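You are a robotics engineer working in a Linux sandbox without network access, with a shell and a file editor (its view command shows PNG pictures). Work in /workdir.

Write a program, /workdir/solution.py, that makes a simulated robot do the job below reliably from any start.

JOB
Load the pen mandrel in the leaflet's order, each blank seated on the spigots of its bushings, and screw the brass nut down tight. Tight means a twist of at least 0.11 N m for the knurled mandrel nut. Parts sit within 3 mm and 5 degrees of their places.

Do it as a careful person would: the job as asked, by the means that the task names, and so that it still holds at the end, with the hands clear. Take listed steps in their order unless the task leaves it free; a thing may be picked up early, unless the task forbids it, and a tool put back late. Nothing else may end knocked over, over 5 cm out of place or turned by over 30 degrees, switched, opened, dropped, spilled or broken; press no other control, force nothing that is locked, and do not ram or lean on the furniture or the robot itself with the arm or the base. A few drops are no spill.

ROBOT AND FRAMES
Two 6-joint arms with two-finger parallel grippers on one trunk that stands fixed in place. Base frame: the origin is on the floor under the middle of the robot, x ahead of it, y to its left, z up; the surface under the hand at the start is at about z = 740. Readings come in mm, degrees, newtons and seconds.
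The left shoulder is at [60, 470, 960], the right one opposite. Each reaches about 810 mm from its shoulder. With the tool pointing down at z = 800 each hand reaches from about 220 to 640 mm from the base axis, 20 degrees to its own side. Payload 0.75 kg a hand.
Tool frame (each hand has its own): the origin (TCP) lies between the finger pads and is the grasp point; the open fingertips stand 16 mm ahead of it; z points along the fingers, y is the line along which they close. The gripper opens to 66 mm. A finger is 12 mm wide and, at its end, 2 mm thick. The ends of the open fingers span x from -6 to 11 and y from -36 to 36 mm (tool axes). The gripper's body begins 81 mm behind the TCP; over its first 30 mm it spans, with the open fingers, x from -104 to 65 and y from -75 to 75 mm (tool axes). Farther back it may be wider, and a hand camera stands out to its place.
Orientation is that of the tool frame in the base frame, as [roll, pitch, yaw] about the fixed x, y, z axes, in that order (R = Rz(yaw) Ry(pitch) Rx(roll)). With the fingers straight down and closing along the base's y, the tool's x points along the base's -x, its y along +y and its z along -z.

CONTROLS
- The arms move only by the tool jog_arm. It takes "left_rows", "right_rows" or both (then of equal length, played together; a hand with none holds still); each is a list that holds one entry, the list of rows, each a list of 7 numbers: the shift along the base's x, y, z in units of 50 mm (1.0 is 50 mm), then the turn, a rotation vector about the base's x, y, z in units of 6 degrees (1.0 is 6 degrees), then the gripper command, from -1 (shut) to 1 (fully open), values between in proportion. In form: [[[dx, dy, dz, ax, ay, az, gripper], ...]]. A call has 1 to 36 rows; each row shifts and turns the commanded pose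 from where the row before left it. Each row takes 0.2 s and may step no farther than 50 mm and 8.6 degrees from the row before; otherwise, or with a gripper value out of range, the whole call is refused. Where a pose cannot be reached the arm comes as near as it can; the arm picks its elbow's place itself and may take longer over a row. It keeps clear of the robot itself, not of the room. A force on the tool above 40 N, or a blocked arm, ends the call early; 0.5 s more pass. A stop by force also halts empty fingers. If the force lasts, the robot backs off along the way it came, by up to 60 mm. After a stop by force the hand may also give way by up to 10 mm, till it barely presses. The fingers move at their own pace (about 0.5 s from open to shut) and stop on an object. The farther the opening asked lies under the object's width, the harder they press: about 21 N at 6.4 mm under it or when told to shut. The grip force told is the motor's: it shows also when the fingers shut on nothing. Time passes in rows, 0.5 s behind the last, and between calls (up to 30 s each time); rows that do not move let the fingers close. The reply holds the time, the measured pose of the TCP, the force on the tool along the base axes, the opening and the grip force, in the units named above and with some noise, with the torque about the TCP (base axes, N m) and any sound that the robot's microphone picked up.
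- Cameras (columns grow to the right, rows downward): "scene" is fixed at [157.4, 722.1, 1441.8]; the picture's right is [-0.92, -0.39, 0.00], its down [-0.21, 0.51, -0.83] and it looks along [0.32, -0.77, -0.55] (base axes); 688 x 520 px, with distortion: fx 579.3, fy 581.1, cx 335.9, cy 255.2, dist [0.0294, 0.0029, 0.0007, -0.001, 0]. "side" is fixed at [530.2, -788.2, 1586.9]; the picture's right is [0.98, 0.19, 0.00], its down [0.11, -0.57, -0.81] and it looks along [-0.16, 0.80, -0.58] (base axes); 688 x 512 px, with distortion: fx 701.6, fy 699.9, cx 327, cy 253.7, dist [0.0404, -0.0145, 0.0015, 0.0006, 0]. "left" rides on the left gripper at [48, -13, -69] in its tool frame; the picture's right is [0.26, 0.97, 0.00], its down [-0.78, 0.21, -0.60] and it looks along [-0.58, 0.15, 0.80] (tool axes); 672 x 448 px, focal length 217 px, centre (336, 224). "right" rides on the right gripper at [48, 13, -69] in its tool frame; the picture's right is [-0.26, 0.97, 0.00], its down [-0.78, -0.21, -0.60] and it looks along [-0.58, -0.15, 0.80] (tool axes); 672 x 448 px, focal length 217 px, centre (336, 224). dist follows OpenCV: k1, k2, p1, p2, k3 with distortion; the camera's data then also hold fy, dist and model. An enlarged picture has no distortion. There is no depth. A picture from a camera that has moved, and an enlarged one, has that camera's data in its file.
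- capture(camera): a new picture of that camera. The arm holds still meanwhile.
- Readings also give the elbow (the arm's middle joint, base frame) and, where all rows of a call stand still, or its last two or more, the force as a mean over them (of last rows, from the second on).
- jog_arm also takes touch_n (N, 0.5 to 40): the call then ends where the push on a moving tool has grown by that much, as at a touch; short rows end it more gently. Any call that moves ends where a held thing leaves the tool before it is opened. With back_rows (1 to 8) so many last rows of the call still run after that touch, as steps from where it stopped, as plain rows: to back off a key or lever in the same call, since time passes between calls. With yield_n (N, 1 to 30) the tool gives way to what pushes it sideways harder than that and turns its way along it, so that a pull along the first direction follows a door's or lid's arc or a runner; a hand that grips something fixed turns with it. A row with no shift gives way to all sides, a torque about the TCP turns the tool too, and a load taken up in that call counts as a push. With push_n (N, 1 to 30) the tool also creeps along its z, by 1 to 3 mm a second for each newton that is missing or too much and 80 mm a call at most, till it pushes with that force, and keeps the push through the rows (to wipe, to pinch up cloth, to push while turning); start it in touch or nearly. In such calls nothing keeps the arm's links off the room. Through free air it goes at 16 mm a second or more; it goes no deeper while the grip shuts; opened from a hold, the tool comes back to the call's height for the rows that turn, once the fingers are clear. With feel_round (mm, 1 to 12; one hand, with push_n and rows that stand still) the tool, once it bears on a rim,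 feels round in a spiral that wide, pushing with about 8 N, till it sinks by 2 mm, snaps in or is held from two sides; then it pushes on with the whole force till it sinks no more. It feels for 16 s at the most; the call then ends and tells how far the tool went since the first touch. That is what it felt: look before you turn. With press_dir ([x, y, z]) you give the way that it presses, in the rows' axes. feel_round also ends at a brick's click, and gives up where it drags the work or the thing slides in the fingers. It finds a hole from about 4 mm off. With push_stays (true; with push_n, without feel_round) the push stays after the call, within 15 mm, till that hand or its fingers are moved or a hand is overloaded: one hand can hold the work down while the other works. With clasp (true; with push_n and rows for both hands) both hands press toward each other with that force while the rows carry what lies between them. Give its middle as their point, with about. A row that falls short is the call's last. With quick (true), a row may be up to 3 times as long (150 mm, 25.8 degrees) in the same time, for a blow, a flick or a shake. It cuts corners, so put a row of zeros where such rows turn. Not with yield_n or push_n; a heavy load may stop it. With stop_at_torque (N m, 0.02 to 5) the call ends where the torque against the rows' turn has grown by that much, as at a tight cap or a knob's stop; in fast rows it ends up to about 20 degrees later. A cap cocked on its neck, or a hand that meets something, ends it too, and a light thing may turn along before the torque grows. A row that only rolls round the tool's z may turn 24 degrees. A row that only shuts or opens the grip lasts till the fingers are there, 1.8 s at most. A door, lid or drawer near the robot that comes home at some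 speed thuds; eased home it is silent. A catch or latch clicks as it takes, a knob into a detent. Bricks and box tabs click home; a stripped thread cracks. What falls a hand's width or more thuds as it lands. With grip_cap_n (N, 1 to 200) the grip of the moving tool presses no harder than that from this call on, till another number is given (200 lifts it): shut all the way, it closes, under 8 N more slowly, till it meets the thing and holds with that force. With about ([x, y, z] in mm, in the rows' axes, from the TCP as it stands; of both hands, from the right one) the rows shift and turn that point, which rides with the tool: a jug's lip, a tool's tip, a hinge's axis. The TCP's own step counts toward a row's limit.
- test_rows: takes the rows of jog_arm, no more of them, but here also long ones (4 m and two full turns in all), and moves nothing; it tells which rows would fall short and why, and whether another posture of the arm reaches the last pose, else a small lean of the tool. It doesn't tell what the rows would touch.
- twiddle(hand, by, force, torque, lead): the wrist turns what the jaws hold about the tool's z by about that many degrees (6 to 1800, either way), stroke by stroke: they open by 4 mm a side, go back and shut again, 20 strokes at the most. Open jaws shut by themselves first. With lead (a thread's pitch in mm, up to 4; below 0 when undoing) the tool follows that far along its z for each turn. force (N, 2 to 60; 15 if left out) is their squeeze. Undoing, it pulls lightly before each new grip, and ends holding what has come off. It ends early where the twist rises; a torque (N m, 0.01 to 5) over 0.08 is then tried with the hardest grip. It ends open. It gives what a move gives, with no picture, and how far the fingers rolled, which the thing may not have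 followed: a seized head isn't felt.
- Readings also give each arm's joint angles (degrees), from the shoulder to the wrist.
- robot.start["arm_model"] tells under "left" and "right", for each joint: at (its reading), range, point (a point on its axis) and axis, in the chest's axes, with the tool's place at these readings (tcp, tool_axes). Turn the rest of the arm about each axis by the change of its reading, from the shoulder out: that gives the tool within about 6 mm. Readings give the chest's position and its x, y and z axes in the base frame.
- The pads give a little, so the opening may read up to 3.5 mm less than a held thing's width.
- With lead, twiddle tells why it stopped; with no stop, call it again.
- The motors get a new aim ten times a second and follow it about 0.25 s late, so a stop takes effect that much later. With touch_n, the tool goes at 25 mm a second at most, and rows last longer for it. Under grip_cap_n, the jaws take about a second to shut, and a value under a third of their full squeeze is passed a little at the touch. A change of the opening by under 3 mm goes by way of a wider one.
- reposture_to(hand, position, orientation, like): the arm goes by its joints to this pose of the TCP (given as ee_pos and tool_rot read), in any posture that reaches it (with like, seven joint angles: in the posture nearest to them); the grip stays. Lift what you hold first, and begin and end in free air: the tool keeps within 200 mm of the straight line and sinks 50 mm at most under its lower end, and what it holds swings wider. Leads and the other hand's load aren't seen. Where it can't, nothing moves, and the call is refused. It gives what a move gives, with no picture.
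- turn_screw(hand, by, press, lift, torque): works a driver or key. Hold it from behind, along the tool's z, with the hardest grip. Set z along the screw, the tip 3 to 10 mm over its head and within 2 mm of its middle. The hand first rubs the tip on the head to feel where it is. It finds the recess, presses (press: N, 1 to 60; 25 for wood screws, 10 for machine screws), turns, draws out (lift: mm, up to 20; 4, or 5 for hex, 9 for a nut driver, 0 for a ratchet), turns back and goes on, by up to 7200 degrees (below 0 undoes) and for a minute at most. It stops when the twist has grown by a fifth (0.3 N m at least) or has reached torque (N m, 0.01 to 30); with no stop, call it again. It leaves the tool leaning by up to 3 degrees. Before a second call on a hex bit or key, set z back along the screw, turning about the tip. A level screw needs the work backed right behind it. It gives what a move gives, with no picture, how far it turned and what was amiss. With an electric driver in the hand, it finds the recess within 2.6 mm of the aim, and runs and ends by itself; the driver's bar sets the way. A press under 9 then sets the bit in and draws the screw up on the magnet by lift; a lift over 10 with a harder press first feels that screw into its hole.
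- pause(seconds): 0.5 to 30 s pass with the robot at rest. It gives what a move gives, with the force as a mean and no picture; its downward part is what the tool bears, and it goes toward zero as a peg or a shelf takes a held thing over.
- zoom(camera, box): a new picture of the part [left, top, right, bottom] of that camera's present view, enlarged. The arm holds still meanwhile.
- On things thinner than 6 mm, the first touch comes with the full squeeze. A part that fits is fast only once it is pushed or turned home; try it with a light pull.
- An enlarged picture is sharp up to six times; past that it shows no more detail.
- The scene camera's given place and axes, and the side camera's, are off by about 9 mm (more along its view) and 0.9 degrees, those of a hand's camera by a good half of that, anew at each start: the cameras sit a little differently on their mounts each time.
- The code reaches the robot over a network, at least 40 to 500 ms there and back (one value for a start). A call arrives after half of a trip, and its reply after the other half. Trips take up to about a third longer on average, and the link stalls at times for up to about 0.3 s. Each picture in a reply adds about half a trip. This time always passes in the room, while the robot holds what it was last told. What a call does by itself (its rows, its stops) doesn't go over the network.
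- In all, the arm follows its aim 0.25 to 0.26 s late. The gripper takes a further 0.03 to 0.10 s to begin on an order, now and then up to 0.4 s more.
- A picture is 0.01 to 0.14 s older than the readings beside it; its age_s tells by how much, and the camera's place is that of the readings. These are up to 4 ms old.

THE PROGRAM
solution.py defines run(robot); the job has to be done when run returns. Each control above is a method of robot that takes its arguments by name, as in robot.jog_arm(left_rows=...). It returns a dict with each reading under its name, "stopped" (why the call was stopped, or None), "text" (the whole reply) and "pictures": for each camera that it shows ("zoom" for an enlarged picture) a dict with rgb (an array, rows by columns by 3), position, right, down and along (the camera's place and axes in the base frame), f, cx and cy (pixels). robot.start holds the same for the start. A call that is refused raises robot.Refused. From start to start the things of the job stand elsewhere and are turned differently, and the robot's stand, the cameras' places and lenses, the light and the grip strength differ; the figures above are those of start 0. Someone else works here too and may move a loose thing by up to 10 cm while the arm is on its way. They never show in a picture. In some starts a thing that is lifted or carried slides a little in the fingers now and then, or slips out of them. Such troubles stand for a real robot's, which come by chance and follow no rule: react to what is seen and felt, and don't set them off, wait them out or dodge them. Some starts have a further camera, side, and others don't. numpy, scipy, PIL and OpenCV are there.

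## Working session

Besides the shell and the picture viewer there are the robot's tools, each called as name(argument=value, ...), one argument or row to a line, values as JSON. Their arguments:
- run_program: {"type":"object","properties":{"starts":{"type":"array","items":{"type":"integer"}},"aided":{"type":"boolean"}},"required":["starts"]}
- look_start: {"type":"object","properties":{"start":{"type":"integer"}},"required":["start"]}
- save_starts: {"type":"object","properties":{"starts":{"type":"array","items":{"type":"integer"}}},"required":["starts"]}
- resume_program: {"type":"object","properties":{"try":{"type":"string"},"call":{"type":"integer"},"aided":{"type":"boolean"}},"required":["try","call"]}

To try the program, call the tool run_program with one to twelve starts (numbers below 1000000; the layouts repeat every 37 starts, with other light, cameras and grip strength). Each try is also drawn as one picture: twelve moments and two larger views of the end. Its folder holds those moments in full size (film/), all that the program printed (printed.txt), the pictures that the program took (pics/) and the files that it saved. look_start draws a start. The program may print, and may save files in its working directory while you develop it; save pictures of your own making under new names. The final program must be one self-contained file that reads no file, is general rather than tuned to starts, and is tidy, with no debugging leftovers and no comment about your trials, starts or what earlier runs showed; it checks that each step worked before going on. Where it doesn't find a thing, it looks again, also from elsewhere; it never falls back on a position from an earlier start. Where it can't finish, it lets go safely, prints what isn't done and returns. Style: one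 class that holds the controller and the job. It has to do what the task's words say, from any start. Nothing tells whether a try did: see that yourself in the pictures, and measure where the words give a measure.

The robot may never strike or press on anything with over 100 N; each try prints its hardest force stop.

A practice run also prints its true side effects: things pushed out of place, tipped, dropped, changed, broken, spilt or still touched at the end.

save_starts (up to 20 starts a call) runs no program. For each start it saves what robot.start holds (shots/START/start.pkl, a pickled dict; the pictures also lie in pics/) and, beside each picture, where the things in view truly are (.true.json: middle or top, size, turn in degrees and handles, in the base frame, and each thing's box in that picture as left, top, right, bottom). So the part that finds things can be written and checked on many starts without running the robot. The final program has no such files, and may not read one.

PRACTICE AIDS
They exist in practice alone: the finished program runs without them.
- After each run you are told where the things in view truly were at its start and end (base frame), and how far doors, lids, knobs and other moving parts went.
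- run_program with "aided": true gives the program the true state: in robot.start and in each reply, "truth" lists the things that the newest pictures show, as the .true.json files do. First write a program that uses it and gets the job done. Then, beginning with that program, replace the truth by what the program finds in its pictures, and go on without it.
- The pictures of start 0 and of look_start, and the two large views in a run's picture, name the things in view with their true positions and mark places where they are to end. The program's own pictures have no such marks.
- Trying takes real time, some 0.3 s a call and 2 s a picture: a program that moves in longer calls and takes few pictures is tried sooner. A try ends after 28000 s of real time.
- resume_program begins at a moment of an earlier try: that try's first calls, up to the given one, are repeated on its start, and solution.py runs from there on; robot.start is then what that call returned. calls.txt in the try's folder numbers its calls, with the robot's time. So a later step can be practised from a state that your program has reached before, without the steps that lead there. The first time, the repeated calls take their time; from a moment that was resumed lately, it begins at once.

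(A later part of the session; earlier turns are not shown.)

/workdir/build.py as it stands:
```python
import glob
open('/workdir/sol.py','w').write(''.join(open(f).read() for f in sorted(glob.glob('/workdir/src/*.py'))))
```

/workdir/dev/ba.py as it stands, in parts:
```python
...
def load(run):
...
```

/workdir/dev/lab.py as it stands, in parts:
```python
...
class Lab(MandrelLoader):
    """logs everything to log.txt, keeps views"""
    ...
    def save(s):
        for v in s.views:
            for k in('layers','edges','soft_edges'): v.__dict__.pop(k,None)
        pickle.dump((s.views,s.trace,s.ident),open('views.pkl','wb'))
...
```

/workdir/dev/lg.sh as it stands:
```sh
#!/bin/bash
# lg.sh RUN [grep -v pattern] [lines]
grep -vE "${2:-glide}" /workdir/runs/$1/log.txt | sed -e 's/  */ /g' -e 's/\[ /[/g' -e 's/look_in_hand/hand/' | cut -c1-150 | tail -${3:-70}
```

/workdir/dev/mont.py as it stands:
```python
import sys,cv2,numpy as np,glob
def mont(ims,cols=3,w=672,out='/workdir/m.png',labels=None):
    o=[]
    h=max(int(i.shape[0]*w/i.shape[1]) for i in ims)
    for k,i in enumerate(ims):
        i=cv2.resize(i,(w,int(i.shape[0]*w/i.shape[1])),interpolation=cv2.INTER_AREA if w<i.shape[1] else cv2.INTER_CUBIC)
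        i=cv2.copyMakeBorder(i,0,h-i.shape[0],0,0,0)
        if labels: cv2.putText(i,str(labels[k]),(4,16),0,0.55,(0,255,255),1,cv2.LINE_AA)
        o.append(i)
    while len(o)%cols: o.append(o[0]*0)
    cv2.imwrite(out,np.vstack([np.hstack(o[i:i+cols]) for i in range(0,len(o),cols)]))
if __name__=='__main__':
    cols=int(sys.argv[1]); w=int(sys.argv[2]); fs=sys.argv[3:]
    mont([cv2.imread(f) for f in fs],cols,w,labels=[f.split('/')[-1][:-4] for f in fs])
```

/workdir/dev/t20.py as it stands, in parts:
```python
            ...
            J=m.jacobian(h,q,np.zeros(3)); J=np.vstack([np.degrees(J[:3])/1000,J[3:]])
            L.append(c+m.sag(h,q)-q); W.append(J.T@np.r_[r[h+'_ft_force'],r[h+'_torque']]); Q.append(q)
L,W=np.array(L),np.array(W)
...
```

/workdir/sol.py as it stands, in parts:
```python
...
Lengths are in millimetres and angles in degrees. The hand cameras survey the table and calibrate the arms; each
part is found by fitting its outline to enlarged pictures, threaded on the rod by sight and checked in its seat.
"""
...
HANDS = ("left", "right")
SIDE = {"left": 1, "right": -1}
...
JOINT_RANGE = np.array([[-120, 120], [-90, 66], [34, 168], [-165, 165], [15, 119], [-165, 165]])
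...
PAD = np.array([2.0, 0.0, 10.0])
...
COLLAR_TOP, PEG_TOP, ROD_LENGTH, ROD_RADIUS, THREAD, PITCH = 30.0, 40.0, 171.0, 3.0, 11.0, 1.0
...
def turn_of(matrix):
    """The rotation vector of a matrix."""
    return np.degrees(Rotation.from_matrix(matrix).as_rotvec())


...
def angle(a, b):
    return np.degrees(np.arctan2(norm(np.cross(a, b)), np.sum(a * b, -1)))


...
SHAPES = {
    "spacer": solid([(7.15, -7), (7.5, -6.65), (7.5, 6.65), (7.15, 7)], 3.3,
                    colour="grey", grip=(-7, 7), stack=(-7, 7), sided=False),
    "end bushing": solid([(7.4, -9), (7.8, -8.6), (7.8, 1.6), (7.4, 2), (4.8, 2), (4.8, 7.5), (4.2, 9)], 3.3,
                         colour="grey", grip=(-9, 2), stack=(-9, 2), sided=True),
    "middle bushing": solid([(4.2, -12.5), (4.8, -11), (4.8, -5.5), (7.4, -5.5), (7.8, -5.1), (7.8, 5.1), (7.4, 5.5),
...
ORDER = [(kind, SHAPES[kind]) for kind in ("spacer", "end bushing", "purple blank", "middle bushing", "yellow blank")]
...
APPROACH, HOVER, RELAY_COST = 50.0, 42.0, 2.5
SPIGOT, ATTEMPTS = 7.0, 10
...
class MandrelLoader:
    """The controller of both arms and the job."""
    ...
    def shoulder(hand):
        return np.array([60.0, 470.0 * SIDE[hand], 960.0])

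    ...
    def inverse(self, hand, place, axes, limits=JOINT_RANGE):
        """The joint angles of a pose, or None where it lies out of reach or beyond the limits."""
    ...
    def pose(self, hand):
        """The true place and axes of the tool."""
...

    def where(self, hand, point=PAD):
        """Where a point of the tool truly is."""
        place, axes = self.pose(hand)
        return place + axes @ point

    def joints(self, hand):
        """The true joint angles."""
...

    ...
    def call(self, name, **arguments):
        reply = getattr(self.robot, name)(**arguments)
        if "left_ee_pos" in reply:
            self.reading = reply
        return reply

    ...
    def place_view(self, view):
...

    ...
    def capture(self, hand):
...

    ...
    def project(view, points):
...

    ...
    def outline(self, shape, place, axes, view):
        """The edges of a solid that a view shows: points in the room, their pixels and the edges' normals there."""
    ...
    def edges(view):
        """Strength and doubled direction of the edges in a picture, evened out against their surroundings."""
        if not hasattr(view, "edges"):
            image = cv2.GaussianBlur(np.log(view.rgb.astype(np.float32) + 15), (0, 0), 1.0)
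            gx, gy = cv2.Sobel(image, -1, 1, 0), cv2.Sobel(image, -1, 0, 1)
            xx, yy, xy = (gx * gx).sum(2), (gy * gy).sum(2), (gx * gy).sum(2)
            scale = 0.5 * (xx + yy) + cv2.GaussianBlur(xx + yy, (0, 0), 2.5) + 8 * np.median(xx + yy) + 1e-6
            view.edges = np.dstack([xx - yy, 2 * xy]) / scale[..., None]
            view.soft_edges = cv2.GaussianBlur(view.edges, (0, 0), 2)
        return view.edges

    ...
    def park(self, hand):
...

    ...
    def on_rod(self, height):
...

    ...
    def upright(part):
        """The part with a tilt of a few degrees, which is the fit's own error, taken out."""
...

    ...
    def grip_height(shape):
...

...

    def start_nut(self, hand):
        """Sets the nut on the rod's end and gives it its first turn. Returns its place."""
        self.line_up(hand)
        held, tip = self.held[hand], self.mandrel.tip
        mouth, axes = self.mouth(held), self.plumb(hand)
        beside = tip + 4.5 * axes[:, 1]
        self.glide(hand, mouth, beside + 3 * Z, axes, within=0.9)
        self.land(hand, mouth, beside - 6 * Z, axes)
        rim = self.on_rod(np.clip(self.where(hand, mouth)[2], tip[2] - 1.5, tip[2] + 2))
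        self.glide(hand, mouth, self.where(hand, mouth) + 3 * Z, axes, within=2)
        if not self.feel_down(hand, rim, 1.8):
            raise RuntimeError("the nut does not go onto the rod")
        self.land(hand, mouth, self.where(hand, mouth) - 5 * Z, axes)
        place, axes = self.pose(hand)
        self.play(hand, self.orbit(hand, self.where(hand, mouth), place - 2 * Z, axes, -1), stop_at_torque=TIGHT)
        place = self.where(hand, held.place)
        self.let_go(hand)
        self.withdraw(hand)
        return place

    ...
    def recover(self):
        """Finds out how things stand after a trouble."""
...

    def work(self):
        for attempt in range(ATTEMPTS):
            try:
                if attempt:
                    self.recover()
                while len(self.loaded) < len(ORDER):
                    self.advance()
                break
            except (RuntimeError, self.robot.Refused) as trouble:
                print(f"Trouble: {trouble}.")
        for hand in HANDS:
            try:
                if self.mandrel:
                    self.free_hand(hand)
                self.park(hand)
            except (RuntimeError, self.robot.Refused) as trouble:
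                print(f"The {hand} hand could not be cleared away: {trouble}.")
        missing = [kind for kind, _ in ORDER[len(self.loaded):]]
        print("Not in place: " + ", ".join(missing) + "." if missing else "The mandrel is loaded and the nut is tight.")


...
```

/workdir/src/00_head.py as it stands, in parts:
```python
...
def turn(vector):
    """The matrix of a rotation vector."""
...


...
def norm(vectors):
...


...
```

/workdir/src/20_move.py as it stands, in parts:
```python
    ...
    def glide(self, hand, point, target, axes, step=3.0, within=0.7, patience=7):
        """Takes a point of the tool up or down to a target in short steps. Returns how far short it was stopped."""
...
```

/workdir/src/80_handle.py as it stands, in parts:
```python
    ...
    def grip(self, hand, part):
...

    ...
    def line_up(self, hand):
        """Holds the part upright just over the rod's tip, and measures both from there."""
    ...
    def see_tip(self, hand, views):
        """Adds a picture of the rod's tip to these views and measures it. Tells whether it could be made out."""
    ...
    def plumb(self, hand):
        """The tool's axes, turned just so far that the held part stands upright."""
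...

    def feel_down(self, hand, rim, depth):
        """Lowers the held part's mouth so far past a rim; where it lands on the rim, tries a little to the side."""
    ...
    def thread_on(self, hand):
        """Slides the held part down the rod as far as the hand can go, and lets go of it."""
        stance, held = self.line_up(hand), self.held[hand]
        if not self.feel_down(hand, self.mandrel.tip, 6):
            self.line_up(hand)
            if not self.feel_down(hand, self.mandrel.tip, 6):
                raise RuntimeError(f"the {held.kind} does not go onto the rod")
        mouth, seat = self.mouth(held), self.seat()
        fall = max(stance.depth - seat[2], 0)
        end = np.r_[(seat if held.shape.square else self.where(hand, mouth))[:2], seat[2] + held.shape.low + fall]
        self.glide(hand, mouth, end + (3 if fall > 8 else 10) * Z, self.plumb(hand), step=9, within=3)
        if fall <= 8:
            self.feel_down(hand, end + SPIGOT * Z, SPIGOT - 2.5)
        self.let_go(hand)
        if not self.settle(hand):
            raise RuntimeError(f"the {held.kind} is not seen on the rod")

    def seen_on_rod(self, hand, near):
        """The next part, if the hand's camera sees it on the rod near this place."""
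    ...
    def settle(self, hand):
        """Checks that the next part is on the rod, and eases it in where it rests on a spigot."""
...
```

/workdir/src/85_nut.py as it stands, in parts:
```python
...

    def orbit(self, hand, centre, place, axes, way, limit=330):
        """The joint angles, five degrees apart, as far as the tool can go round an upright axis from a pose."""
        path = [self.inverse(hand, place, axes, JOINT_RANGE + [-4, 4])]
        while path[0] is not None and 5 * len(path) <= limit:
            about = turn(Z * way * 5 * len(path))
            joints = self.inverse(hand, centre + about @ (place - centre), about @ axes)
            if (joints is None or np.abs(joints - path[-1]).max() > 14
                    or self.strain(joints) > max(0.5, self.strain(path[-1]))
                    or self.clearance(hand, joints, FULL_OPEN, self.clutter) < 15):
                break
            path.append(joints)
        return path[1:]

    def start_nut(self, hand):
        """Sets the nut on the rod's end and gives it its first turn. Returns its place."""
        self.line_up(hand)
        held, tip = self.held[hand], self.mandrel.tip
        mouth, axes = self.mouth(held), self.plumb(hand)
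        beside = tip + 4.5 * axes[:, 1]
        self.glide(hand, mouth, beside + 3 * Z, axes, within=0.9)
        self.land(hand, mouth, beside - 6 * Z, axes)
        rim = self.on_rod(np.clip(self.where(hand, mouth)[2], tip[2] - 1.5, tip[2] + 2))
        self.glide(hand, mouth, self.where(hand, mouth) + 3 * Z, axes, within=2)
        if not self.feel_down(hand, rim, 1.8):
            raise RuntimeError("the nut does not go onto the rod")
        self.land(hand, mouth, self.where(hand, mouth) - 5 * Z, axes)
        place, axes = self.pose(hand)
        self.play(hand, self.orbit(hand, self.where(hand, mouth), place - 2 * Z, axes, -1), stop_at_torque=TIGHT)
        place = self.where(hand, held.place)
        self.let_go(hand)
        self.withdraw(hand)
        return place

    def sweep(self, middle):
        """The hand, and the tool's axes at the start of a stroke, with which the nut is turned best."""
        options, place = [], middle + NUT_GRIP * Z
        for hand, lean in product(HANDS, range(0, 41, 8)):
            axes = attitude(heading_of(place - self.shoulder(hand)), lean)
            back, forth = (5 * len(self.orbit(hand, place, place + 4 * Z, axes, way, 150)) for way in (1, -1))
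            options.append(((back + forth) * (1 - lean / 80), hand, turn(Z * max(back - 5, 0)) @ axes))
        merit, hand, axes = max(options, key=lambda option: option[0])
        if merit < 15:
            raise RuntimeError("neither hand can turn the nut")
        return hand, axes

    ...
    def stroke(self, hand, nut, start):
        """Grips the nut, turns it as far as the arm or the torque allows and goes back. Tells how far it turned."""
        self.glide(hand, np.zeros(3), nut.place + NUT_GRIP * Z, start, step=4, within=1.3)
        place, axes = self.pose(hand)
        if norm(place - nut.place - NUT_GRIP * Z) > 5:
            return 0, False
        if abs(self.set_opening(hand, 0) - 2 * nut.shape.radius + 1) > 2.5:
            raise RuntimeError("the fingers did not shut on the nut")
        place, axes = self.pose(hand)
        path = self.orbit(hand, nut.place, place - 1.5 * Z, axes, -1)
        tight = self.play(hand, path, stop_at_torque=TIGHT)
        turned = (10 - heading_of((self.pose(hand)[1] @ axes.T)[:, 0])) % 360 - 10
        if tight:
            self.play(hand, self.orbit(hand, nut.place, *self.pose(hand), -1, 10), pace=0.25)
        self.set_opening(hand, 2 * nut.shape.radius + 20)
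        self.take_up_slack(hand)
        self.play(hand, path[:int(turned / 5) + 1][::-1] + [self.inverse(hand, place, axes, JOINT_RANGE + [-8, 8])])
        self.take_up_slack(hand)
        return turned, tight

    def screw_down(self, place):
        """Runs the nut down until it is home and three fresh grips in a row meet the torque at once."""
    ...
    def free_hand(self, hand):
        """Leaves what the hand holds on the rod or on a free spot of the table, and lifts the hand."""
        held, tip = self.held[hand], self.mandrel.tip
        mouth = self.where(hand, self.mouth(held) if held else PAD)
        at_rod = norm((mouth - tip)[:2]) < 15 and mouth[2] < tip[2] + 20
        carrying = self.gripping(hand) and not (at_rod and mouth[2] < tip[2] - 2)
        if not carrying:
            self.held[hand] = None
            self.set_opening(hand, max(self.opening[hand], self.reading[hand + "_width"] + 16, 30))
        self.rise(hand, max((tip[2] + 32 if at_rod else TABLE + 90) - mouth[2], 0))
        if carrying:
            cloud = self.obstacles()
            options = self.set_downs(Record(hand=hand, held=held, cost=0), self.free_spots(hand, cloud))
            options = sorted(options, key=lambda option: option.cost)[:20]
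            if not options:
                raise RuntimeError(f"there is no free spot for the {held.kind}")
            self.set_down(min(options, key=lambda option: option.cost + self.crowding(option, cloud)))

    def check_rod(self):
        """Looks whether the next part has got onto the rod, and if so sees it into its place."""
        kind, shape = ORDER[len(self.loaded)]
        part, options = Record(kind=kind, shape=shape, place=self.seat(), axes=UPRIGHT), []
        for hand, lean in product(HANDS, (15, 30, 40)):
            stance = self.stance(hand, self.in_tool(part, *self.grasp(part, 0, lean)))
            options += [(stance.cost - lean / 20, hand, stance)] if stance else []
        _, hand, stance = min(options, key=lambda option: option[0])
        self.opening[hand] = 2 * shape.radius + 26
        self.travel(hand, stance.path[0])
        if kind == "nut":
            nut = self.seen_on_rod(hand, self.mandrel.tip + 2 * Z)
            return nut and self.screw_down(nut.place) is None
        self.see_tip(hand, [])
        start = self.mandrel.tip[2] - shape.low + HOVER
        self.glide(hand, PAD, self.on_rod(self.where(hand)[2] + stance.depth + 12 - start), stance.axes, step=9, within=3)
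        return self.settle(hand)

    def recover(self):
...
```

View /workdir/m.png

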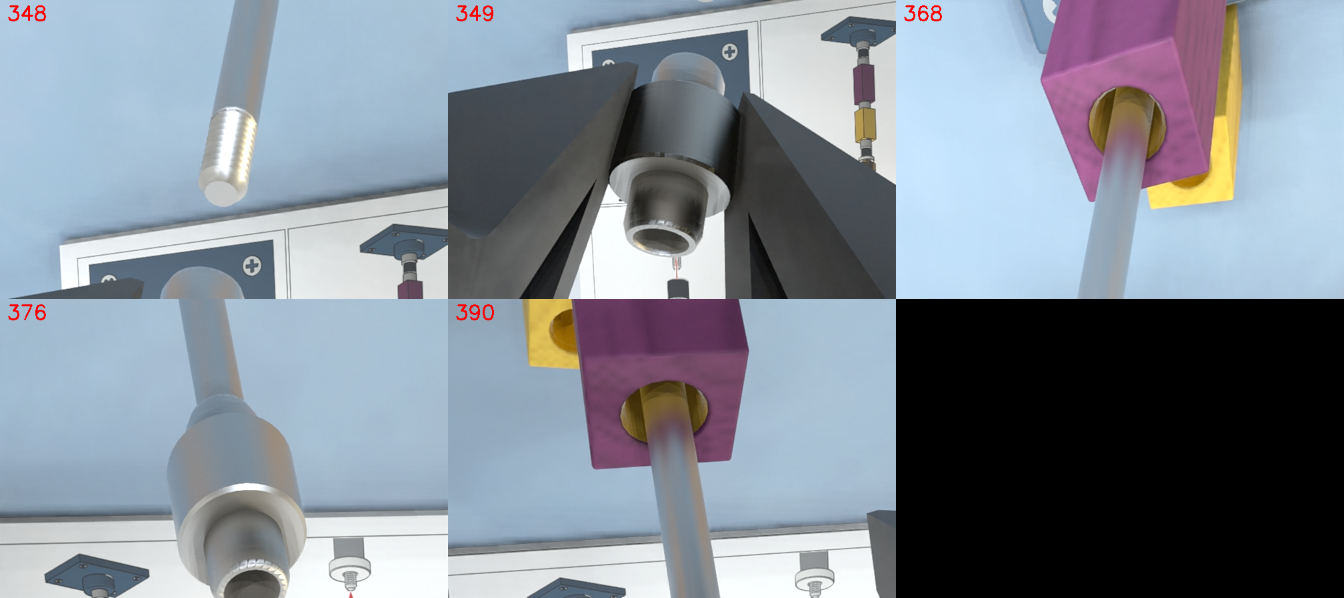

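```bash
cd /workdir; dev/lg.sh 034_start1 xxxx 22; grep -E "PLAN|rod " runs/034_start1/log.txt | cut -c1-100; tail -8 runs/034_start1/printed.txt | cut -c1-170; python3 - <<'E'
import sys; sys.path[:0]=['/workdir','/workdir/dev']
from lab import *
v,tr,_=pickle.load(open('/workdir/runs/034_start1/views.pkl','rb'))
for t in tr[-16:]:
    for h in HANDS:
        if norm(t[h][2][:2]-[260,460*SIDE[h]])>50: print(t['n'],h,t[h][1],t[h][2],t[h][4],t[h][5])
E
```

```text
[625 773] fit refit 2 sc 0.70 sz-0.8 d [-0.6 -0.2 1.3] tilt0.3 tool [4.6 1.4 30.5]
[634 782] glide 9 err [0.8 0.2 0.7] tilt0.6
[640 787] glide 5 err [1.3 1.7 -1.7] tilt0.6
[643 793] fit hand 1 sc 0.73 sz-0.0 d [-0.2 -0.2 -0.5] tilt0.6 tool [3.6 0.1 13.5]
[644 793] fit see_tip 1 sc 0.71 sz0.2 d [0.2 0. 1.3] tilt0.0 tool [9.4 0.1 65.3]
[648 798] glide 4 err [1. 0.1 -2.5] tilt0.9
[649 798] fit see_tip 2 sc 0.70 sz0.1 d [-0.6 0.1 -0.3] tilt0.0 tool [8.5 1.7 49. ]
[650 798] fit hand 1 sc 0.73 sz0.1 d [-1.5 -1.4 -0.8] tilt1.5 tool [5.4 1.2 14.1]
[656 804] glide 6 err [-0.4 -0.1 -3.6] tilt2.3
[661 808] glide 5 err [0.5 0.5 4.4] tilt0.6
[663 810] glide 2 err [-1.2 0.7 -0. ] tilt0.9
[664 811] glide 1 err [0.3 0.2 0.5] tilt0.8
[666 813] glide 2 err [-0.9 -1.2 1.8] tilt1.2
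[666 813] feel True 3 err [-0.9 -1.2 -2. ] stall 0 F [2.7, 2.4, 6.3] sight [-0.3 -0.5 0.8]
[670 816] glide 4 err [0. 0. 4.9] tilt1.1
[673 823] checkpoint nut
[673 823] SWEEP right 0.00
[675 831] fit seen_on_rod 1 sc 0.65 sz0.3 d [1.1 -1.1 0.1] tilt0.8 tool [3.2 3.1 39.3]
[679 835] glide 4 err [-0.2 -0.3 -6.5] tilt3.7
[679 835] stroke right 0.00 False nut [395. -26.5 943.3] trim [-0. 0.7 -1.7 0. 0.7 0. ] back [-0.2 -0.3 4. ]
[680 835] fit seen_on_rod 1 sc 0.66 sz0.0 d [0. -0.1 0.8] tilt0.6 tool [0.2 -0.4 3.1]
[683 839] glide 3 err [0.3 -0.5 3. ] tilt3.8
[78 161] rod [395.6 -28.7 943. ] 554.38
[78 161] PLAN spacer right 345 35 0.79 
[143 257]   fit seen_on_rod 1 sc 0.70 sz0.2 d [ 0.2 -0.6 -1.3] tilt0.5 tool [30.2 -3.4 54.5]
[144 260] PLAN end bushing left 225 40 2.86 
[215 337]   fit seen_on_rod 1 sc 0.68 sz-0.0 d [ 0.1  0.7 -0.8] tilt0.2 tool [20.5 -0.4 29.2]
[216 340] PLAN purple blank left 270 35 0.04 
[290 412]   fit seen_on_rod 1 sc 0.89 sz-0.1 d [ 0.9 -0.2 -0.6] tilt0.4 tool [ 9.9 -0.6 22.6]
[291 416] PLAN middle bushing right 90 40 0.88 
[360 492]   fit seen_on_rod 1 sc 0.58 sz0.3 d [-0.8 -0.5 -0.8] tilt0.2 tool [11.3  0.6 20.7]
[361 495] PLAN yellow blank left 180 35 0.03 
[436 572]   fit seen_on_rod 1 sc 0.83 sz0.2 d [-0.1  0.5 -0. ] tilt0.6 tool [ 9.1 -1.1 21.5]
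[437 575] PLAN end bushing right 120 15 0.74 
[493 635]   fit seen_on_rod 1 sc 0.65 sz0.2 d [-0.2 -0.6 -1.1] tilt0.5 tool [ 7.1  0.5 26.3]
[494 637] PLAN spacer right 105 22 0.03 
[555 696]   fit seen_on_rod 1 sc 0.79 sz0.3 d [-0.6 -0.8 -0.2] tilt0.3 tool [ 3.8 -0.3 14. ]
[556 698] PLAN washer right 165 15 0.73 
[614 756]   fit seen_on_rod 1 sc 0.69 sz0.0 d [-0.2 -0.  -0.9] tilt0.2 tool [ 2.2  0.5 11. ]
[615 758] PLAN nut right 15 8 0.84 
[675 831]   fit seen_on_rod 1 sc 0.65 sz0.3 d [ 1.1 -1.1  0.1] tilt0.8 tool [ 3.2  3.1 39.3]
[680 835]   fit seen_on_rod 1 sc 0.66 sz0.0 d [ 0.  -0.1  0.8] tilt0.6 tool [ 0.2 -0.4  3.1]
    rows += self.rows_between(hand, self.aim[hand], goal, pace)
            ~~~~~~~~~~~~~~~~~^^^^^^^^^^^^^^^^^^^^^^^^^^^^^^^^^^
  File "/workdir/sol.py", line 257, in rows_between
    poses = [self.command(hand, joints) for joints in np.linspace(start, goal, count + 1)]
                                                      ~~~~~~~~~~~^^^^^^^^^^^^^^^^^^^^^^^^
    delta = np.subtract(stop, start, dtype=type(dt))
TypeError: unsupported operand type(s) for -: 'NoneType' and 'float'
668 right [ 52.1  38.1  52.5   2.4  82.2 -22.5] [395.6 -26.2 948.1] [0.17, -0.04, 0.1] 22.6
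669 right [ 52.1  38.1  52.5   2.4  82.2 -22.5] [395.6 -26.1 948.1] [0.1, 0.09, 0.1] 22.6
670 right [ 52.1  38.1  52.5   2.4  82.2 -22.5] [395.7 -26.1 948. ] [0.01, 0.12, 0.08] 22.6
671 right [55.3 43.3 43.3 -7.3 91.6 80. ] [396.  -27.8 947.7] [0.0, 0.07, 0.12] 22.6
672 right [55.3 43.7 43.3 -7.4 92.7 80.1] [393.8 -31.3 943.7] [0.05, 0.01, 0.06] 39.4
673 right [55.3 45.  35.6 -7.4 99.  79.4] [393.8 -30.7 971. ] [0.11, -0.01, -0.04] 39.4
674 right [  53.5   48.5   28.3   -0.3  102.8 -110. ] [394.6 -23.3 972.6] [0.05, -0.1, 0.01] 43.6
676 right [  53.    49.1   28.6   -0.1  103.3 -110. ] [396.6 -27.6 965.9] [0.03, -0.06, 0.04] 43.6
677 right [  52.9   49.4   29.8   -0.   102.3 -110. ] [397.4 -27.7 956.8] [0.05, -0.01, 0.01] 43.6
678 right [  52.9   50.2   29.7    0.   102.5 -110.1] [396.6 -27.6 949.3] [-0.1, 0.05, 0.04] 43.6
679 right [  52.9   51.6   29.5    0.1  102.7 -110. ] [396.4 -27.9 937.3] [-0.01, 0.06, -0.04] 43.6
681 right [  52.9   52.7   27.4   -0.1  103.6 -110. ] [398. -27. 937.] [-0.03, 0.04, -0.03] 43.6
682 right [  52.9   52.6   26.7   -0.1  104.8 -110.1] [396.6 -28.6 941.4] [0.07, -0.09, -0.04] 43.6
683 right [  52.9   53.1   24.5   -0.1  106.1 -110. ] [396.9 -28.2 947.7] [0.02, -0.1, -0.04] 43.6
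684 right [  52.9   52.6   25.4   -0.1  105.4 -110. ] [397.1 -27.7 947.6] [-0.02, 0.06, -0.02] 23.0
685 right [  52.9   53.3   25.3    0.2  105.2 -110. ] [396.9 -26.7 941.3] [-0.08, 0.01, 0.0] 43.7
```

```bash
cd /workdir; python3 - <<'E'
import re
def sub(f,a,b):
    s=open(f).read(); assert s.count(a)==1,(f,a,s.count(a)); open(f,'w').write(s.replace(a,b))
f='src/80_handle.py'
sub(f,'''        """Slides the held part down the rod as far as the hand can go, and lets go of it."""
        stance, held = self.line_up(hand), self.held[hand]
        if not self.feel_down(hand, self.mandrel.tip, 6):
            self.line_up(hand)
            if not self.feel_down(hand, self.mandrel.tip, 6):
                raise RuntimeError(f"the {held.kind} does not go onto the rod")
        mouth, seat = self.mouth(held), self.seat()
        fall = max(stance.depth - seat[2], 0)
        end = np.r_[(seat if held.shape.square else self.where(hand, mouth))[:2], seat[2] + held.shape.low + fall]
        self.glide(hand, mouth, end + (3 if fall > 8 else 10) * Z, self.plumb(hand), step=9, within=3)
        if fall <= 8:
''','''        """Gets the held part onto the rod and into its place."""
        for _ in range(2):
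            stance = self.line_up(hand)
            if self.feel_down(hand, self.mandrel.tip, 6):
                return self.slide_down(hand, stance)
        raise RuntimeError(f"the {self.held[hand].kind} does not go onto the rod")

    def slide_down(self, hand, stance):
        """Takes the held part down the rod as far as the hand can go, easing it on where it catches, and lets go."""
        held, seat = self.held[hand], self.seat()
        mouth, fall = self.mouth(held), max(stance.depth - seat[2], 0)
        end = np.r_[(seat if held.shape.square else self.where(hand, mouth))[:2], seat[2] + held.shape.low + fall]
        for _ in range(3):
            if self.glide(hand, mouth, end + (3 if fall > 8 else 10) * Z, self.plumb(hand), 9, 3, patience=4) < 5:
                break
            self.feel_down(hand, self.on_rod(self.where(hand, mouth)[2]), 3)
        if fall <= 8:
''')
f='src/85_nut.py'
sub(f,'''    def orbit(self, hand, centre, place, axes, way, limit=330):''','''    def orbit(self, hand, centre, place, axes, way, limit=330, strain=0.5):''')
sub(f,"max(0.5, self.strain(path[-1]))","max(strain, self.strain(path[-1]))")
sub(f,'''            back, forth = (5 * len(self.orbit(hand, place, place + 4 * Z, axes, way, 150)) for way in (1, -1))
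            options.append(((back + forth) * (1 - lean / 80), hand, turn(Z * max(back - 5, 0)) @ axes))
        merit, hand, axes = max(options, key=lambda option: option[0])
        if merit < 15:
''','''            joints = self.inverse(hand, place + 4 * Z, axes)
            if joints is not None and self.strain(joints) < 0.3:
                back, forth = (5 * len(self.orbit(hand, place, place + 4 * Z, axes, way, 150, strain))
                               for way, strain in ((1, 0.3), (-1, 0.5)))
                options.append(((back + forth) * (1 - lean / 80), hand, turn(Z * max(back - 5, 0)) @ axes))
        merit, hand, axes = max(options, key=lambda option: option[0], default=(0, None, None))
        if merit < 15:
''')
sub(f,'''        place, axes = self.pose(hand)
        path = self.orbit(hand, nut.place, place - 1.5 * Z, axes, -1)
''','''        (place, axes), gripped = self.pose(hand), self.joints(hand)
        path = self.orbit(hand, nut.place, place - 1.5 * Z, axes, -1)
''')
sub(f,"[self.inverse(hand, place, axes, JOINT_RANGE + [-8, 8])])","[gripped])")
sub(f,'''        self.see_tip(hand, [])
        start = self.mandrel.tip[2] - shape.low + HOVER
        self.glide(hand, PAD, self.on_rod(self.where(hand)[2] + stance.depth + 12 - start), stance.axes, step=9, within=3)
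        return self.settle(hand)
''','''        caught = self.seen_on_rod(hand, self.mandrel.tip - (THREAD + shape.low) * Z)
        if caught and caught.place[2] > self.seat()[2] + SPIGOT + 3:
            self.glide(hand, PAD, caught.place + self.grip_height(shape) * Z, stance.axes, step=5, within=1.5)
            self.grip(hand, caught)
            self.slide_down(hand, stance)
            return True
        way = stance.depth + 12 - (self.mandrel.tip[2] - shape.low + HOVER)
        self.glide(hand, PAD, self.on_rod(self.where(hand)[2] + way), stance.axes, step=9, within=3)
        return self.settle(hand)
''')
sub(f,'''        _, hand, stance = min(options, key=lambda option: option[0])
''','''        if not options:
            return False
        _, hand, stance = min(options, key=lambda option: option[0])
''')
E
python3 build.py; grep -n checkpoint runs/034_start1/log.txt | tail -2; cat > solution.py <<'E'
import sys; sys.path.insert(0,'/workdir/dev')
import lab
def run(robot):
    m=lab.Lab(robot,'/workdir/runs/034_start1/state_nut.pkl')
    try:
        m.screw_down(m.mandrel.tip+[0,0,3]); m.park('right'); m.park('left')
    finally: m.save()
E
```

```text
162:[615 758] checkpoint p8
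181:[673 823] checkpoint nut
```

resume_program(
  try="034_start1",
  call=673,
)

```text
start 1: the program ran to its end; ended at 1216 s after 197 calls; force stops 0; side effects: none; picture: runs/035_start1/film.png
truly, at the start (base frame, mm): black spacer middle [301.0, 58.0, 747.0], turned 59.0 degrees; end bushing middle [511.0, 184.0, 749.0], turned 122.0 degrees; purple pen blank middle [474.0, 197.0, 766.0], turned -92.0 degrees; middle bushing middle [394.0, -64.0, 760.0], turned -165.0 degrees; yellow pen blank middle [455.0, 25.0, 762.0], turned 157.0 degrees; end bushing middle [358.0, -211.0, 767.0], turned -98.0 degrees; black spacer middle [476.0, -132.0, 747.0], turned -61.0 degrees; nylon washer middle [263.0, -197.0, 768.0], turned -98.0 degrees; knurled mandrel nut middle [488.0, -331.0, 748.0], turned 3.0 degrees; left peg board middle [383.0, 120.0, 760.0], turned -90.0 degrees; right peg board middle [335.0, -207.0, 760.0], turned -98.0 degrees; maple peg middle [273.0, -353.0, 784.0], turned -90.0 degrees; maple peg middle [328.0, -353.0, 784.0], turned -90.0 degrees; maple peg middle [383.0, -353.0, 784.0], turned -90.0 degrees; star knob middle [383.0, 335.0, 753.0], turned -90.0 degrees; maple peg middle [273.0, -407.0, 784.0], turned -90.0 degrees
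truly, at the end (base frame, mm): black spacer middle [398.0, -30.0, 920.0], turned 10.0 degrees; end bushing middle [398.0, -30.0, 793.0], turned -126.0 degrees; purple pen blank middle [398.0, -30.0, 821.0], turned -88.0 degrees; middle bushing middle [398.0, -30.0, 852.0], turned 123.0 degrees; yellow pen blank middle [398.0, -30.0, 880.0], turned -176.0 degrees; end bushing middle [398.0, -30.0, 904.0], turned -166.0 degrees; black spacer middle [398.0, -30.0, 777.0], turned 58.0 degrees; nylon washer middle [398.0, -30.0, 929.0], turned 152.0 degrees; knurled mandrel nut middle [398.0, -30.0, 940.0], turned 27.0 degrees; maple peg middle [273.0, -407.0, 784.0], turned -90.0 degrees; maple peg middle [328.0, -407.0, 784.0], turned -90.0 degrees; maple peg middle [273.0, -353.0, 784.0], turned -90.0 degrees; maple peg middle [328.0, -353.0, 784.0], turned -90.0 degrees; maple peg middle [383.0, -407.0, 784.0], turned -90.0 degrees; maple peg middle [383.0, -353.0, 784.0], turned -90.0 degrees; amber pressure plate middle [263.0, 390.0, 745.0], turned -90.0 degrees
```

```bash
cd /workdir; ls runs | tail -2; dev/lg.sh 035_start1 "glide|fit" 60
```

```text
034_start3
035_start1
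[676 824] SWEEP right 8.00
[689 855] stroke right 144.64 False nut [395.2 -26.9 943.8] trim [0. 0. -0.9 0. 0.4 0.1] back [-3. -0.4 10.1]
[695 875] stroke right 144.58 False nut [395.2 -27.4 943.5] trim [0. 0. -0.9 -0.1 0.7 0.2] back [-3.5 1.5 8.2]
[710 902] stroke right 139.39 False nut [395.2 -27.2 943.1] trim [-0.1 1. -0.9 -0.2 0.8 0. ] back [-4.1 1.8 17.8]
[719 921] stroke right 129.35 False nut [395.3 -27. 942.7] trim [0.1 0.6 -1.1 -0.1 0.4 0.5] back [-6.1 1.1 17.5]
[727 941] stroke right 139.48 False nut [395.1 -27. 942.1] trim [0. 0.5 -1.1 -0. 0.7 0.2] back [-3.6 0.9 13.4]
[733 958] stroke right 134.48 False nut [395.1 -27.2 941.9] trim [0. 0.4 -0.8 -0.2 0.2 0.1] back [-3.2 -1. 13.3]
[739 977] stroke right 139.85 False nut [395.2 -27. 941.4] trim [-0.1 0.6 -1.3 -0. 0.4 0.1] back [-5.2 -0.7 14.6]
[745 996] stroke right 134.61 False nut [395. -27.1 941. ] trim [-0.1 0.6 -1.1 -0.2 0.4 -0. ] back [-4.9 -0.3 16.1]
[751 1014] stroke right 129.50 False nut [395. -27.2 940.8] trim [-0. 0.5 -0.7 -0.1 0.6 0.4] back [-3.4 1.8 16.9]
[758 1033] stroke right 124.27 False nut [395. -27.2 940.4] trim [-0. 0.8 -0.9 0.1 0.8 0.1] back [-2.7 2.8 17.9]
[776 1065] stroke right 144.40 False nut [395.2 -27.1 940.3] trim [-0. 0.7 -0.9 0. 0.5 0.1] back [-4.2 3. 22. ]
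[789 1092] stroke right 144.69 False nut [395.1 -26.9 939.6] trim [0. 0.2 -0.5 -0. 0.8 0.2] back [-2.6 1.5 14. ]
[807 1120] stroke right 144.51 False nut [395.1 -27.1 938.9] trim [0. 0.6 -1.3 0.1 1.4 -0. ] back [-3.4 3. 19.8]
[816 1144] stroke right 144.52 False nut [395.2 -27. 938.9] trim [0. 0.3 -1.1 0.2 1.3 0.2] back [-3.6 1.3 15.8]
[825 1152] stroke right 0.00 False nut [395. -27.2 938.6] trim [0. 0.9 -1.4 0. 1.1 0.2] back [-0.6 1.1 5.1]
[832 1164] jog_arm ['stopped in row 25 (right hand): the torque grew by the amount asked; the commanded pose is now the measured one']
[835 1173] stroke right 120.65 True nut [395. -27.1 938.3] trim [0. 2.1 -4.9 1.1 5.1 -0.2] back [-3.4 1.5 13.7]
[840 1178] jog_arm ['stopped in row 3 (right hand): the torque grew by the amount asked; the commanded pose is now the measured one']
[843 1182] stroke right 6.22 True nut [395.2 -26.8 938.2] trim [0. 0. -0.2 -0.1 0.2 -0.6] back [-1.4 -0.8 5.4]
[855 1193] jog_arm ['stopped in row 3 (right hand): the torque grew by the amount asked; the commanded pose is now the measured one']
[858 1198] stroke right 9.27 True nut [395.2 -27.1 937.9] trim [0. 0. -0.3 0. 0.7 -0. ] back [-3.1 1.9 10.8]
[863 1203] jog_arm ['stopped in row 3 (right hand): the torque grew by the amount asked; the commanded pose is now the measured one']
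[866 1207] stroke right 10.34 True nut [394.9 -27.1 937.9] trim [0. -0. 0.1 0. 0. -0.3] back [-2.4 -0.7 13.4]
```

```bash
cd /workdir; ls runs/034_start3/pics | sed -n '1,8p;60,64p'; free -m | head -2; df -h /workdir | tail -1; du -sh runs; cat dev/vf.py
```

```text
000_left.json
000_left.png
000_right.json
000_right.png
000_scene.json
000_scene.png
000_side.json
000_side.png
068_zoom.png
069_zoom.json
069_zoom.png
072_zoom.json
072_zoom.png
               total        used        free      shared  buff/cache   available
Mem:            3984         276        3795          13          74        3708
/dev/vda        252G  3.5G   78G   5% /
1.9G	runs
from lab import *
from mont import mont
run=sys.argv[1]; F=pickle.load(open('/workdir/runs/%s/fits.pkl'%run,'rb')); m=MandrelLoader.__new__(MandrelLoader)
sel=[int(x) for x in sys.argv[2:]] or range(len(F)); ims=[];lab=[]
for i in sel:
    r,views=F[i][:2]; v=views[-1]; ims.append(overlay(m,r.shape,r.place,r.axes,v)); lab.append('%d c%d %.2f z%.1f'%(i,v.call,r.score,r.place[2]))
mont(ims,3,448,labels=lab)
```

```bash
cd /workdir; ls runs/034_start3/pics | wc -l; cat > dev/lab.py <<'E'
import sys,os,pickle,time,traceback; sys.path[:0]=['/workdir','/workdir/dev']
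from sol import *
import sol
np.set_printoptions(precision=1,suppress=True,linewidth=200)
isp=lambda t:any(w in t['name'] for w in('spacer','bushing','blank','washer','mandrel nut'))
STATE=('n','errors','aim','trim','sagging','surveys','opening','held','loose','loaded','boards','mandrel','clutter','relief','mounts')
def light(v):
    return Record(**{k:x for k,x in v.__dict__.items() if k not in('layers','edges','soft_edges','rgb','light')},png=cv2.imencode('.webp',v.rgb,[cv2.IMWRITE_WEBP_QUALITY,101])[1])
def heavy(v):
    if not hasattr(v,'rgb'): v.rgb=cv2.imdecode(v.png,1)
    return v
class Lab(MandrelLoader):
    """logs everything to log.txt, keeps views"""
    def __init__(s,robot,state=None):
        s.views=[]; s.n=0; s.f=open('log.txt','w'); s.trace=[]; s.ident=[]; s.fits=[]
        if 'right' not in robot.start.get('pictures',{}) or 'left' not in robot.start['pictures']:
            st=dict(robot.pause(seconds=.5)); st['pictures']={h:robot.capture(camera=h)['pictures'][h] for h in HANDS}; robot.start=st
        super().__init__(robot); s.truth=robot.start.get('truth'); s.views=[]
        if state:
            d=pickle.load(open(state,'rb')); s.n=d.pop('n')+3; s.__dict__.update(d)
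            for p in s.loose: p.shape=SHAPES[p.kind]; s.upright(p)
            for p,(k,sh) in zip(s.loaded,ORDER): p.shape=sh
    def log(s,*a): print('[%d %.0f]'%(s.n,s.reading['t']),*['%.2f'%x if isinstance(x,float) else x for x in a],file=s.f,flush=True)
    def checkpoint(s,tag):
        s.log('checkpoint',tag)
        pickle.dump({k:getattr(s,k) for k in STATE},open('state_%s.pkl'%tag,'wb'))
    def call(s,name,**kw):
        r=super().call(name,**kw); s.n+=1
        if r.get('truth'): s.truth=r['truth']
        if 'left_ee_pos' in r: s.trace.append(dict(n=s.n,t=r['t'],name=name,**{h:(s.aim[h].copy(),s.joints(h),s.where(h),r[h+'_ft_force'],r[h+'_torque'],r[h+'_width']) for h in HANDS}))
        x=[l for l in r['text'].split('\n') if l and not l.startswith(('left_','right_','chest','t:','taken')) and 'joints allow' not in l and 'stops so far' not in l and 'times; it has' not in l]
        if x: s.log('SAYS',name,str(x)[:300])
        return r
    def view_of(s,h,p):
        v=super().view_of(h,p); v.call=s.n; v.light=light(v); s.views.append(v.light); return v
    def calibrate(s,views):
        r=super().calibrate(views); s.log('calib',float(r))
        for v in views: s.place_view(v.light)
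        return r
    def save(s):
        pickle.dump((s.views,s.trace,s.ident),open('views.pkl','wb')); pickle.dump(s.fits,open('fits.pkl','wb')); s.log('cpu',time.process_time())
    def identify(s,blob,views):
        r=super().identify(blob,views); s.ident.append((blob,[v.light for v in views])); r.sort(key=lambda p:-p.merit)
        s.log('blob',blob.colour,float(blob.strength),blob.place,*['%s %.2f g%.0f z%.1f'%(p.kind[:3],p.score,p.gap,p.axes[2,2]) for p in r[:4]]); return r
    def find(s,shape,place,postures,views,reach,**o):
        r=super().find(shape,place,postures,views,reach,**o)
        if 'prior' in o:
            h=views[0].hand; p,R=s.pose(h)
            s.log('  fit#%d'%len(s.fits),sys._getframe(1).f_code.co_name,len(views),'sc',float(r.score),'sz%.1f'%(100*r.size),'d',r.place-place,'tilt%.1f'%min(angle(r.axes[:,2],Z),angle(r.axes[:,2],-Z)),'tool',(r.place-p)@R)
            s.fits.append((Record(**r.__dict__),[v.light for v in views],place,postures,reach,o))
        return r
    def glide(s,h,point,target,axes,*a,**o):
        n=s.n; r=super().glide(h,point,target,axes,*a,**o); s.log('  glide',s.n-n,'err',s.where(h,point)-target,'tilt%.1f'%norm(turn_of(axes@s.pose(h)[1].T))); return r
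    def feel_down(s,h,rim,depth):
        n=s.n; r=super().feel_down(h,rim,depth); m=s.mouth(s.held[h]); zs=np.array([t['pos'][2] for t in s.trace if t['n']>n and 'pos' in t])-rim[2]
        st=zs[1:][np.abs(np.diff(zs))<.3] if len(zs)>1 else []
        s.log('  feel',r,s.n-n,'err',s.where(h,m)-rim,'stall',len(st),float(np.median(st)) if len(st) else '','F',s.reading[h+'_ft_force'],'rimz',float(rim[2])); return r
    def nudge(s,h,point,target,axes,*a,**k):
        p0=s.where(h,point); super().nudge(h,point,target,axes,*a,**k); c=s.creep[h]
        s.trace[-1].update(err=s.where(h,point)-target,asked=target-p0,hand=h,way=c.way.copy(),pos=s.where(h,point),tilt=turn_of(axes@s.pose(h)[1].T))
    def stroke(s,h,nut,start):
        r=super().stroke(h,nut,start); s.log('  stroke',h,float(r[0]),r[1],'nut',nut.place,'back',s.pose(h)[0]-nut.place); return r
def offline(state):
    m=MandrelLoader.__new__(MandrelLoader); m.__dict__.update(pickle.load(open(state,'rb')))
    for p in m.loose: p.shape=SHAPES[p.kind]
    return m
def overlay(m,shape,place,axes,view,half=None,col=(0,255,0)):
    img=heavy(view).rgb[...,::-1].astype(np.float32); img=np.clip(255*(img/np.percentile(img,99))**.7,0,255).astype(np.uint8).copy()
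    for p in m.outline(shape,place,axes,view)[1] if shape else (): cv2.circle(img,tuple(int(x) for x in np.round(p*16)),10,col,-1,cv2.LINE_AA,4)
    if half:
        x,y=m.project(view,place).astype(int); img=cv2.copyMakeBorder(img,half*2,half*2,half*2,half*2,0)[y+half:y+3*half,x+half:x+3*half]
    return img
def _wrap(name,after=None):
    inner=getattr(Lab,name)
    def f(s,*a,**k):
        try: r=inner(s,*a,**k)
        except Exception as e:
            if not getattr(e,'seen',0):
                e.seen=1; s.log('TROUBLE in',name,type(e).__name__[:7],e); s.checkpoint('t%d'%s.n)
                if not isinstance(e,RuntimeError): s.log('TRACE',traceback.format_exc())
            raise
        if after: after(s,r,*a)
        return r
    setattr(Lab,name,f)
_wrap('advance',lambda s,r:s.checkpoint('p%d'%len(s.loaded)))
_wrap('recover',lambda s,r:s.log('RECOVERED',len(s.loaded)))
_wrap('choose',lambda s,o:s.log('PLAN',o.part.kind,o.hand,o.heading,o.lean,float(o.cost),'RELAY' if o.spot else '','up%.1f'%o.part.axes[2,2]))
_wrap('survey',lambda s,r:(s.log('STOCK',' '.join('%s%s'%(p.kind[:2],np.round(p.place).astype(int)) for p in s.loose)),s.log('rod',s.mandrel.tip,float(min(norm((s.mandrel.tip-s.shoulder(h))[:2]) for h in HANDS))),s.checkpoint('s%d'%len(s.surveys))))
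_wrap('sweep',lambda s,r,*a:s.log('SWEEP',r[0],float(angle(r[1][:,2],-Z))))
_wrap('start_nut',lambda s,r,*a:s.checkpoint('nut'))
def main(robot,state=None,recover=False,attempts=5):
    m=Lab(robot,state); sol.ATTEMPTS=attempts
    sol.print=lambda *a:m.log('PRINT',*a)
    try:
        if recover: m.recover()
        m.work()
    finally: m.save()
E
sed -i 's/except (RuntimeError, self.robot.Refused) as trouble:/except Exception as trouble:/' src/85_nut.py; python3 build.py
cat > dev/sm.sh <<'E'
#!/bin/bash
# sm.sh NNN : summary of all starts of a run
for d in /workdir/runs/$1_start*; do echo "== $(basename $d) $(grep -m1 ' rod ' $d/log.txt | sed 's/.*rod//;s/  */ /g') plans $(grep -c PLAN $d/log.txt) relays $(grep -c RELAY $d/log.txt) strokes $(grep -c stroke $d/log.txt) $(grep SWEEP $d/log.txt | sed 's/.*SWEEP//' | tr '\n' ' ') $(tail -1 $d/log.txt)"; grep -E "TROUBLE|PRINT [^T]|PRINT The|SAYS|RECOVERED" $d/log.txt | grep -v "torque grew" | cut -c1-150 | head -${2:-12}; done
E
chmod +x dev/sm.sh; cat > solution.py <<'E'
import sys; sys.path.insert(0,'/workdir/dev')
import lab
def run(robot):
    lab.main(robot, attempts=4)
E
python3 -c "
import cv2,numpy as np,time
im=cv2.imread('/workdir/runs/034_start3/pics/068_zoom.png'); t=time.time(); b=cv2.imencode('.webp',im,[cv2.IMWRITE_WEBP_QUALITY,101])[1]; print(len(b),time.time()-t,(cv2.imdecode(b,1)==im).all()); t=time.time(); b=cv2.imencode('.png',im)[1]; print(len(b),time.time()-t)"
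```

```text
1084
178374 0.15245413780212402 True
274282 0.010509490966796875
```

```bash
cd /workdir; sed -i "s/cv2.imencode('.webp',v.rgb,\[cv2.IMWRITE_WEBP_QUALITY,101\])/cv2.imencode('.png',v.rgb)/" dev/lab.py; grep -c "'.png'" dev/lab.py
```

```text
1
```

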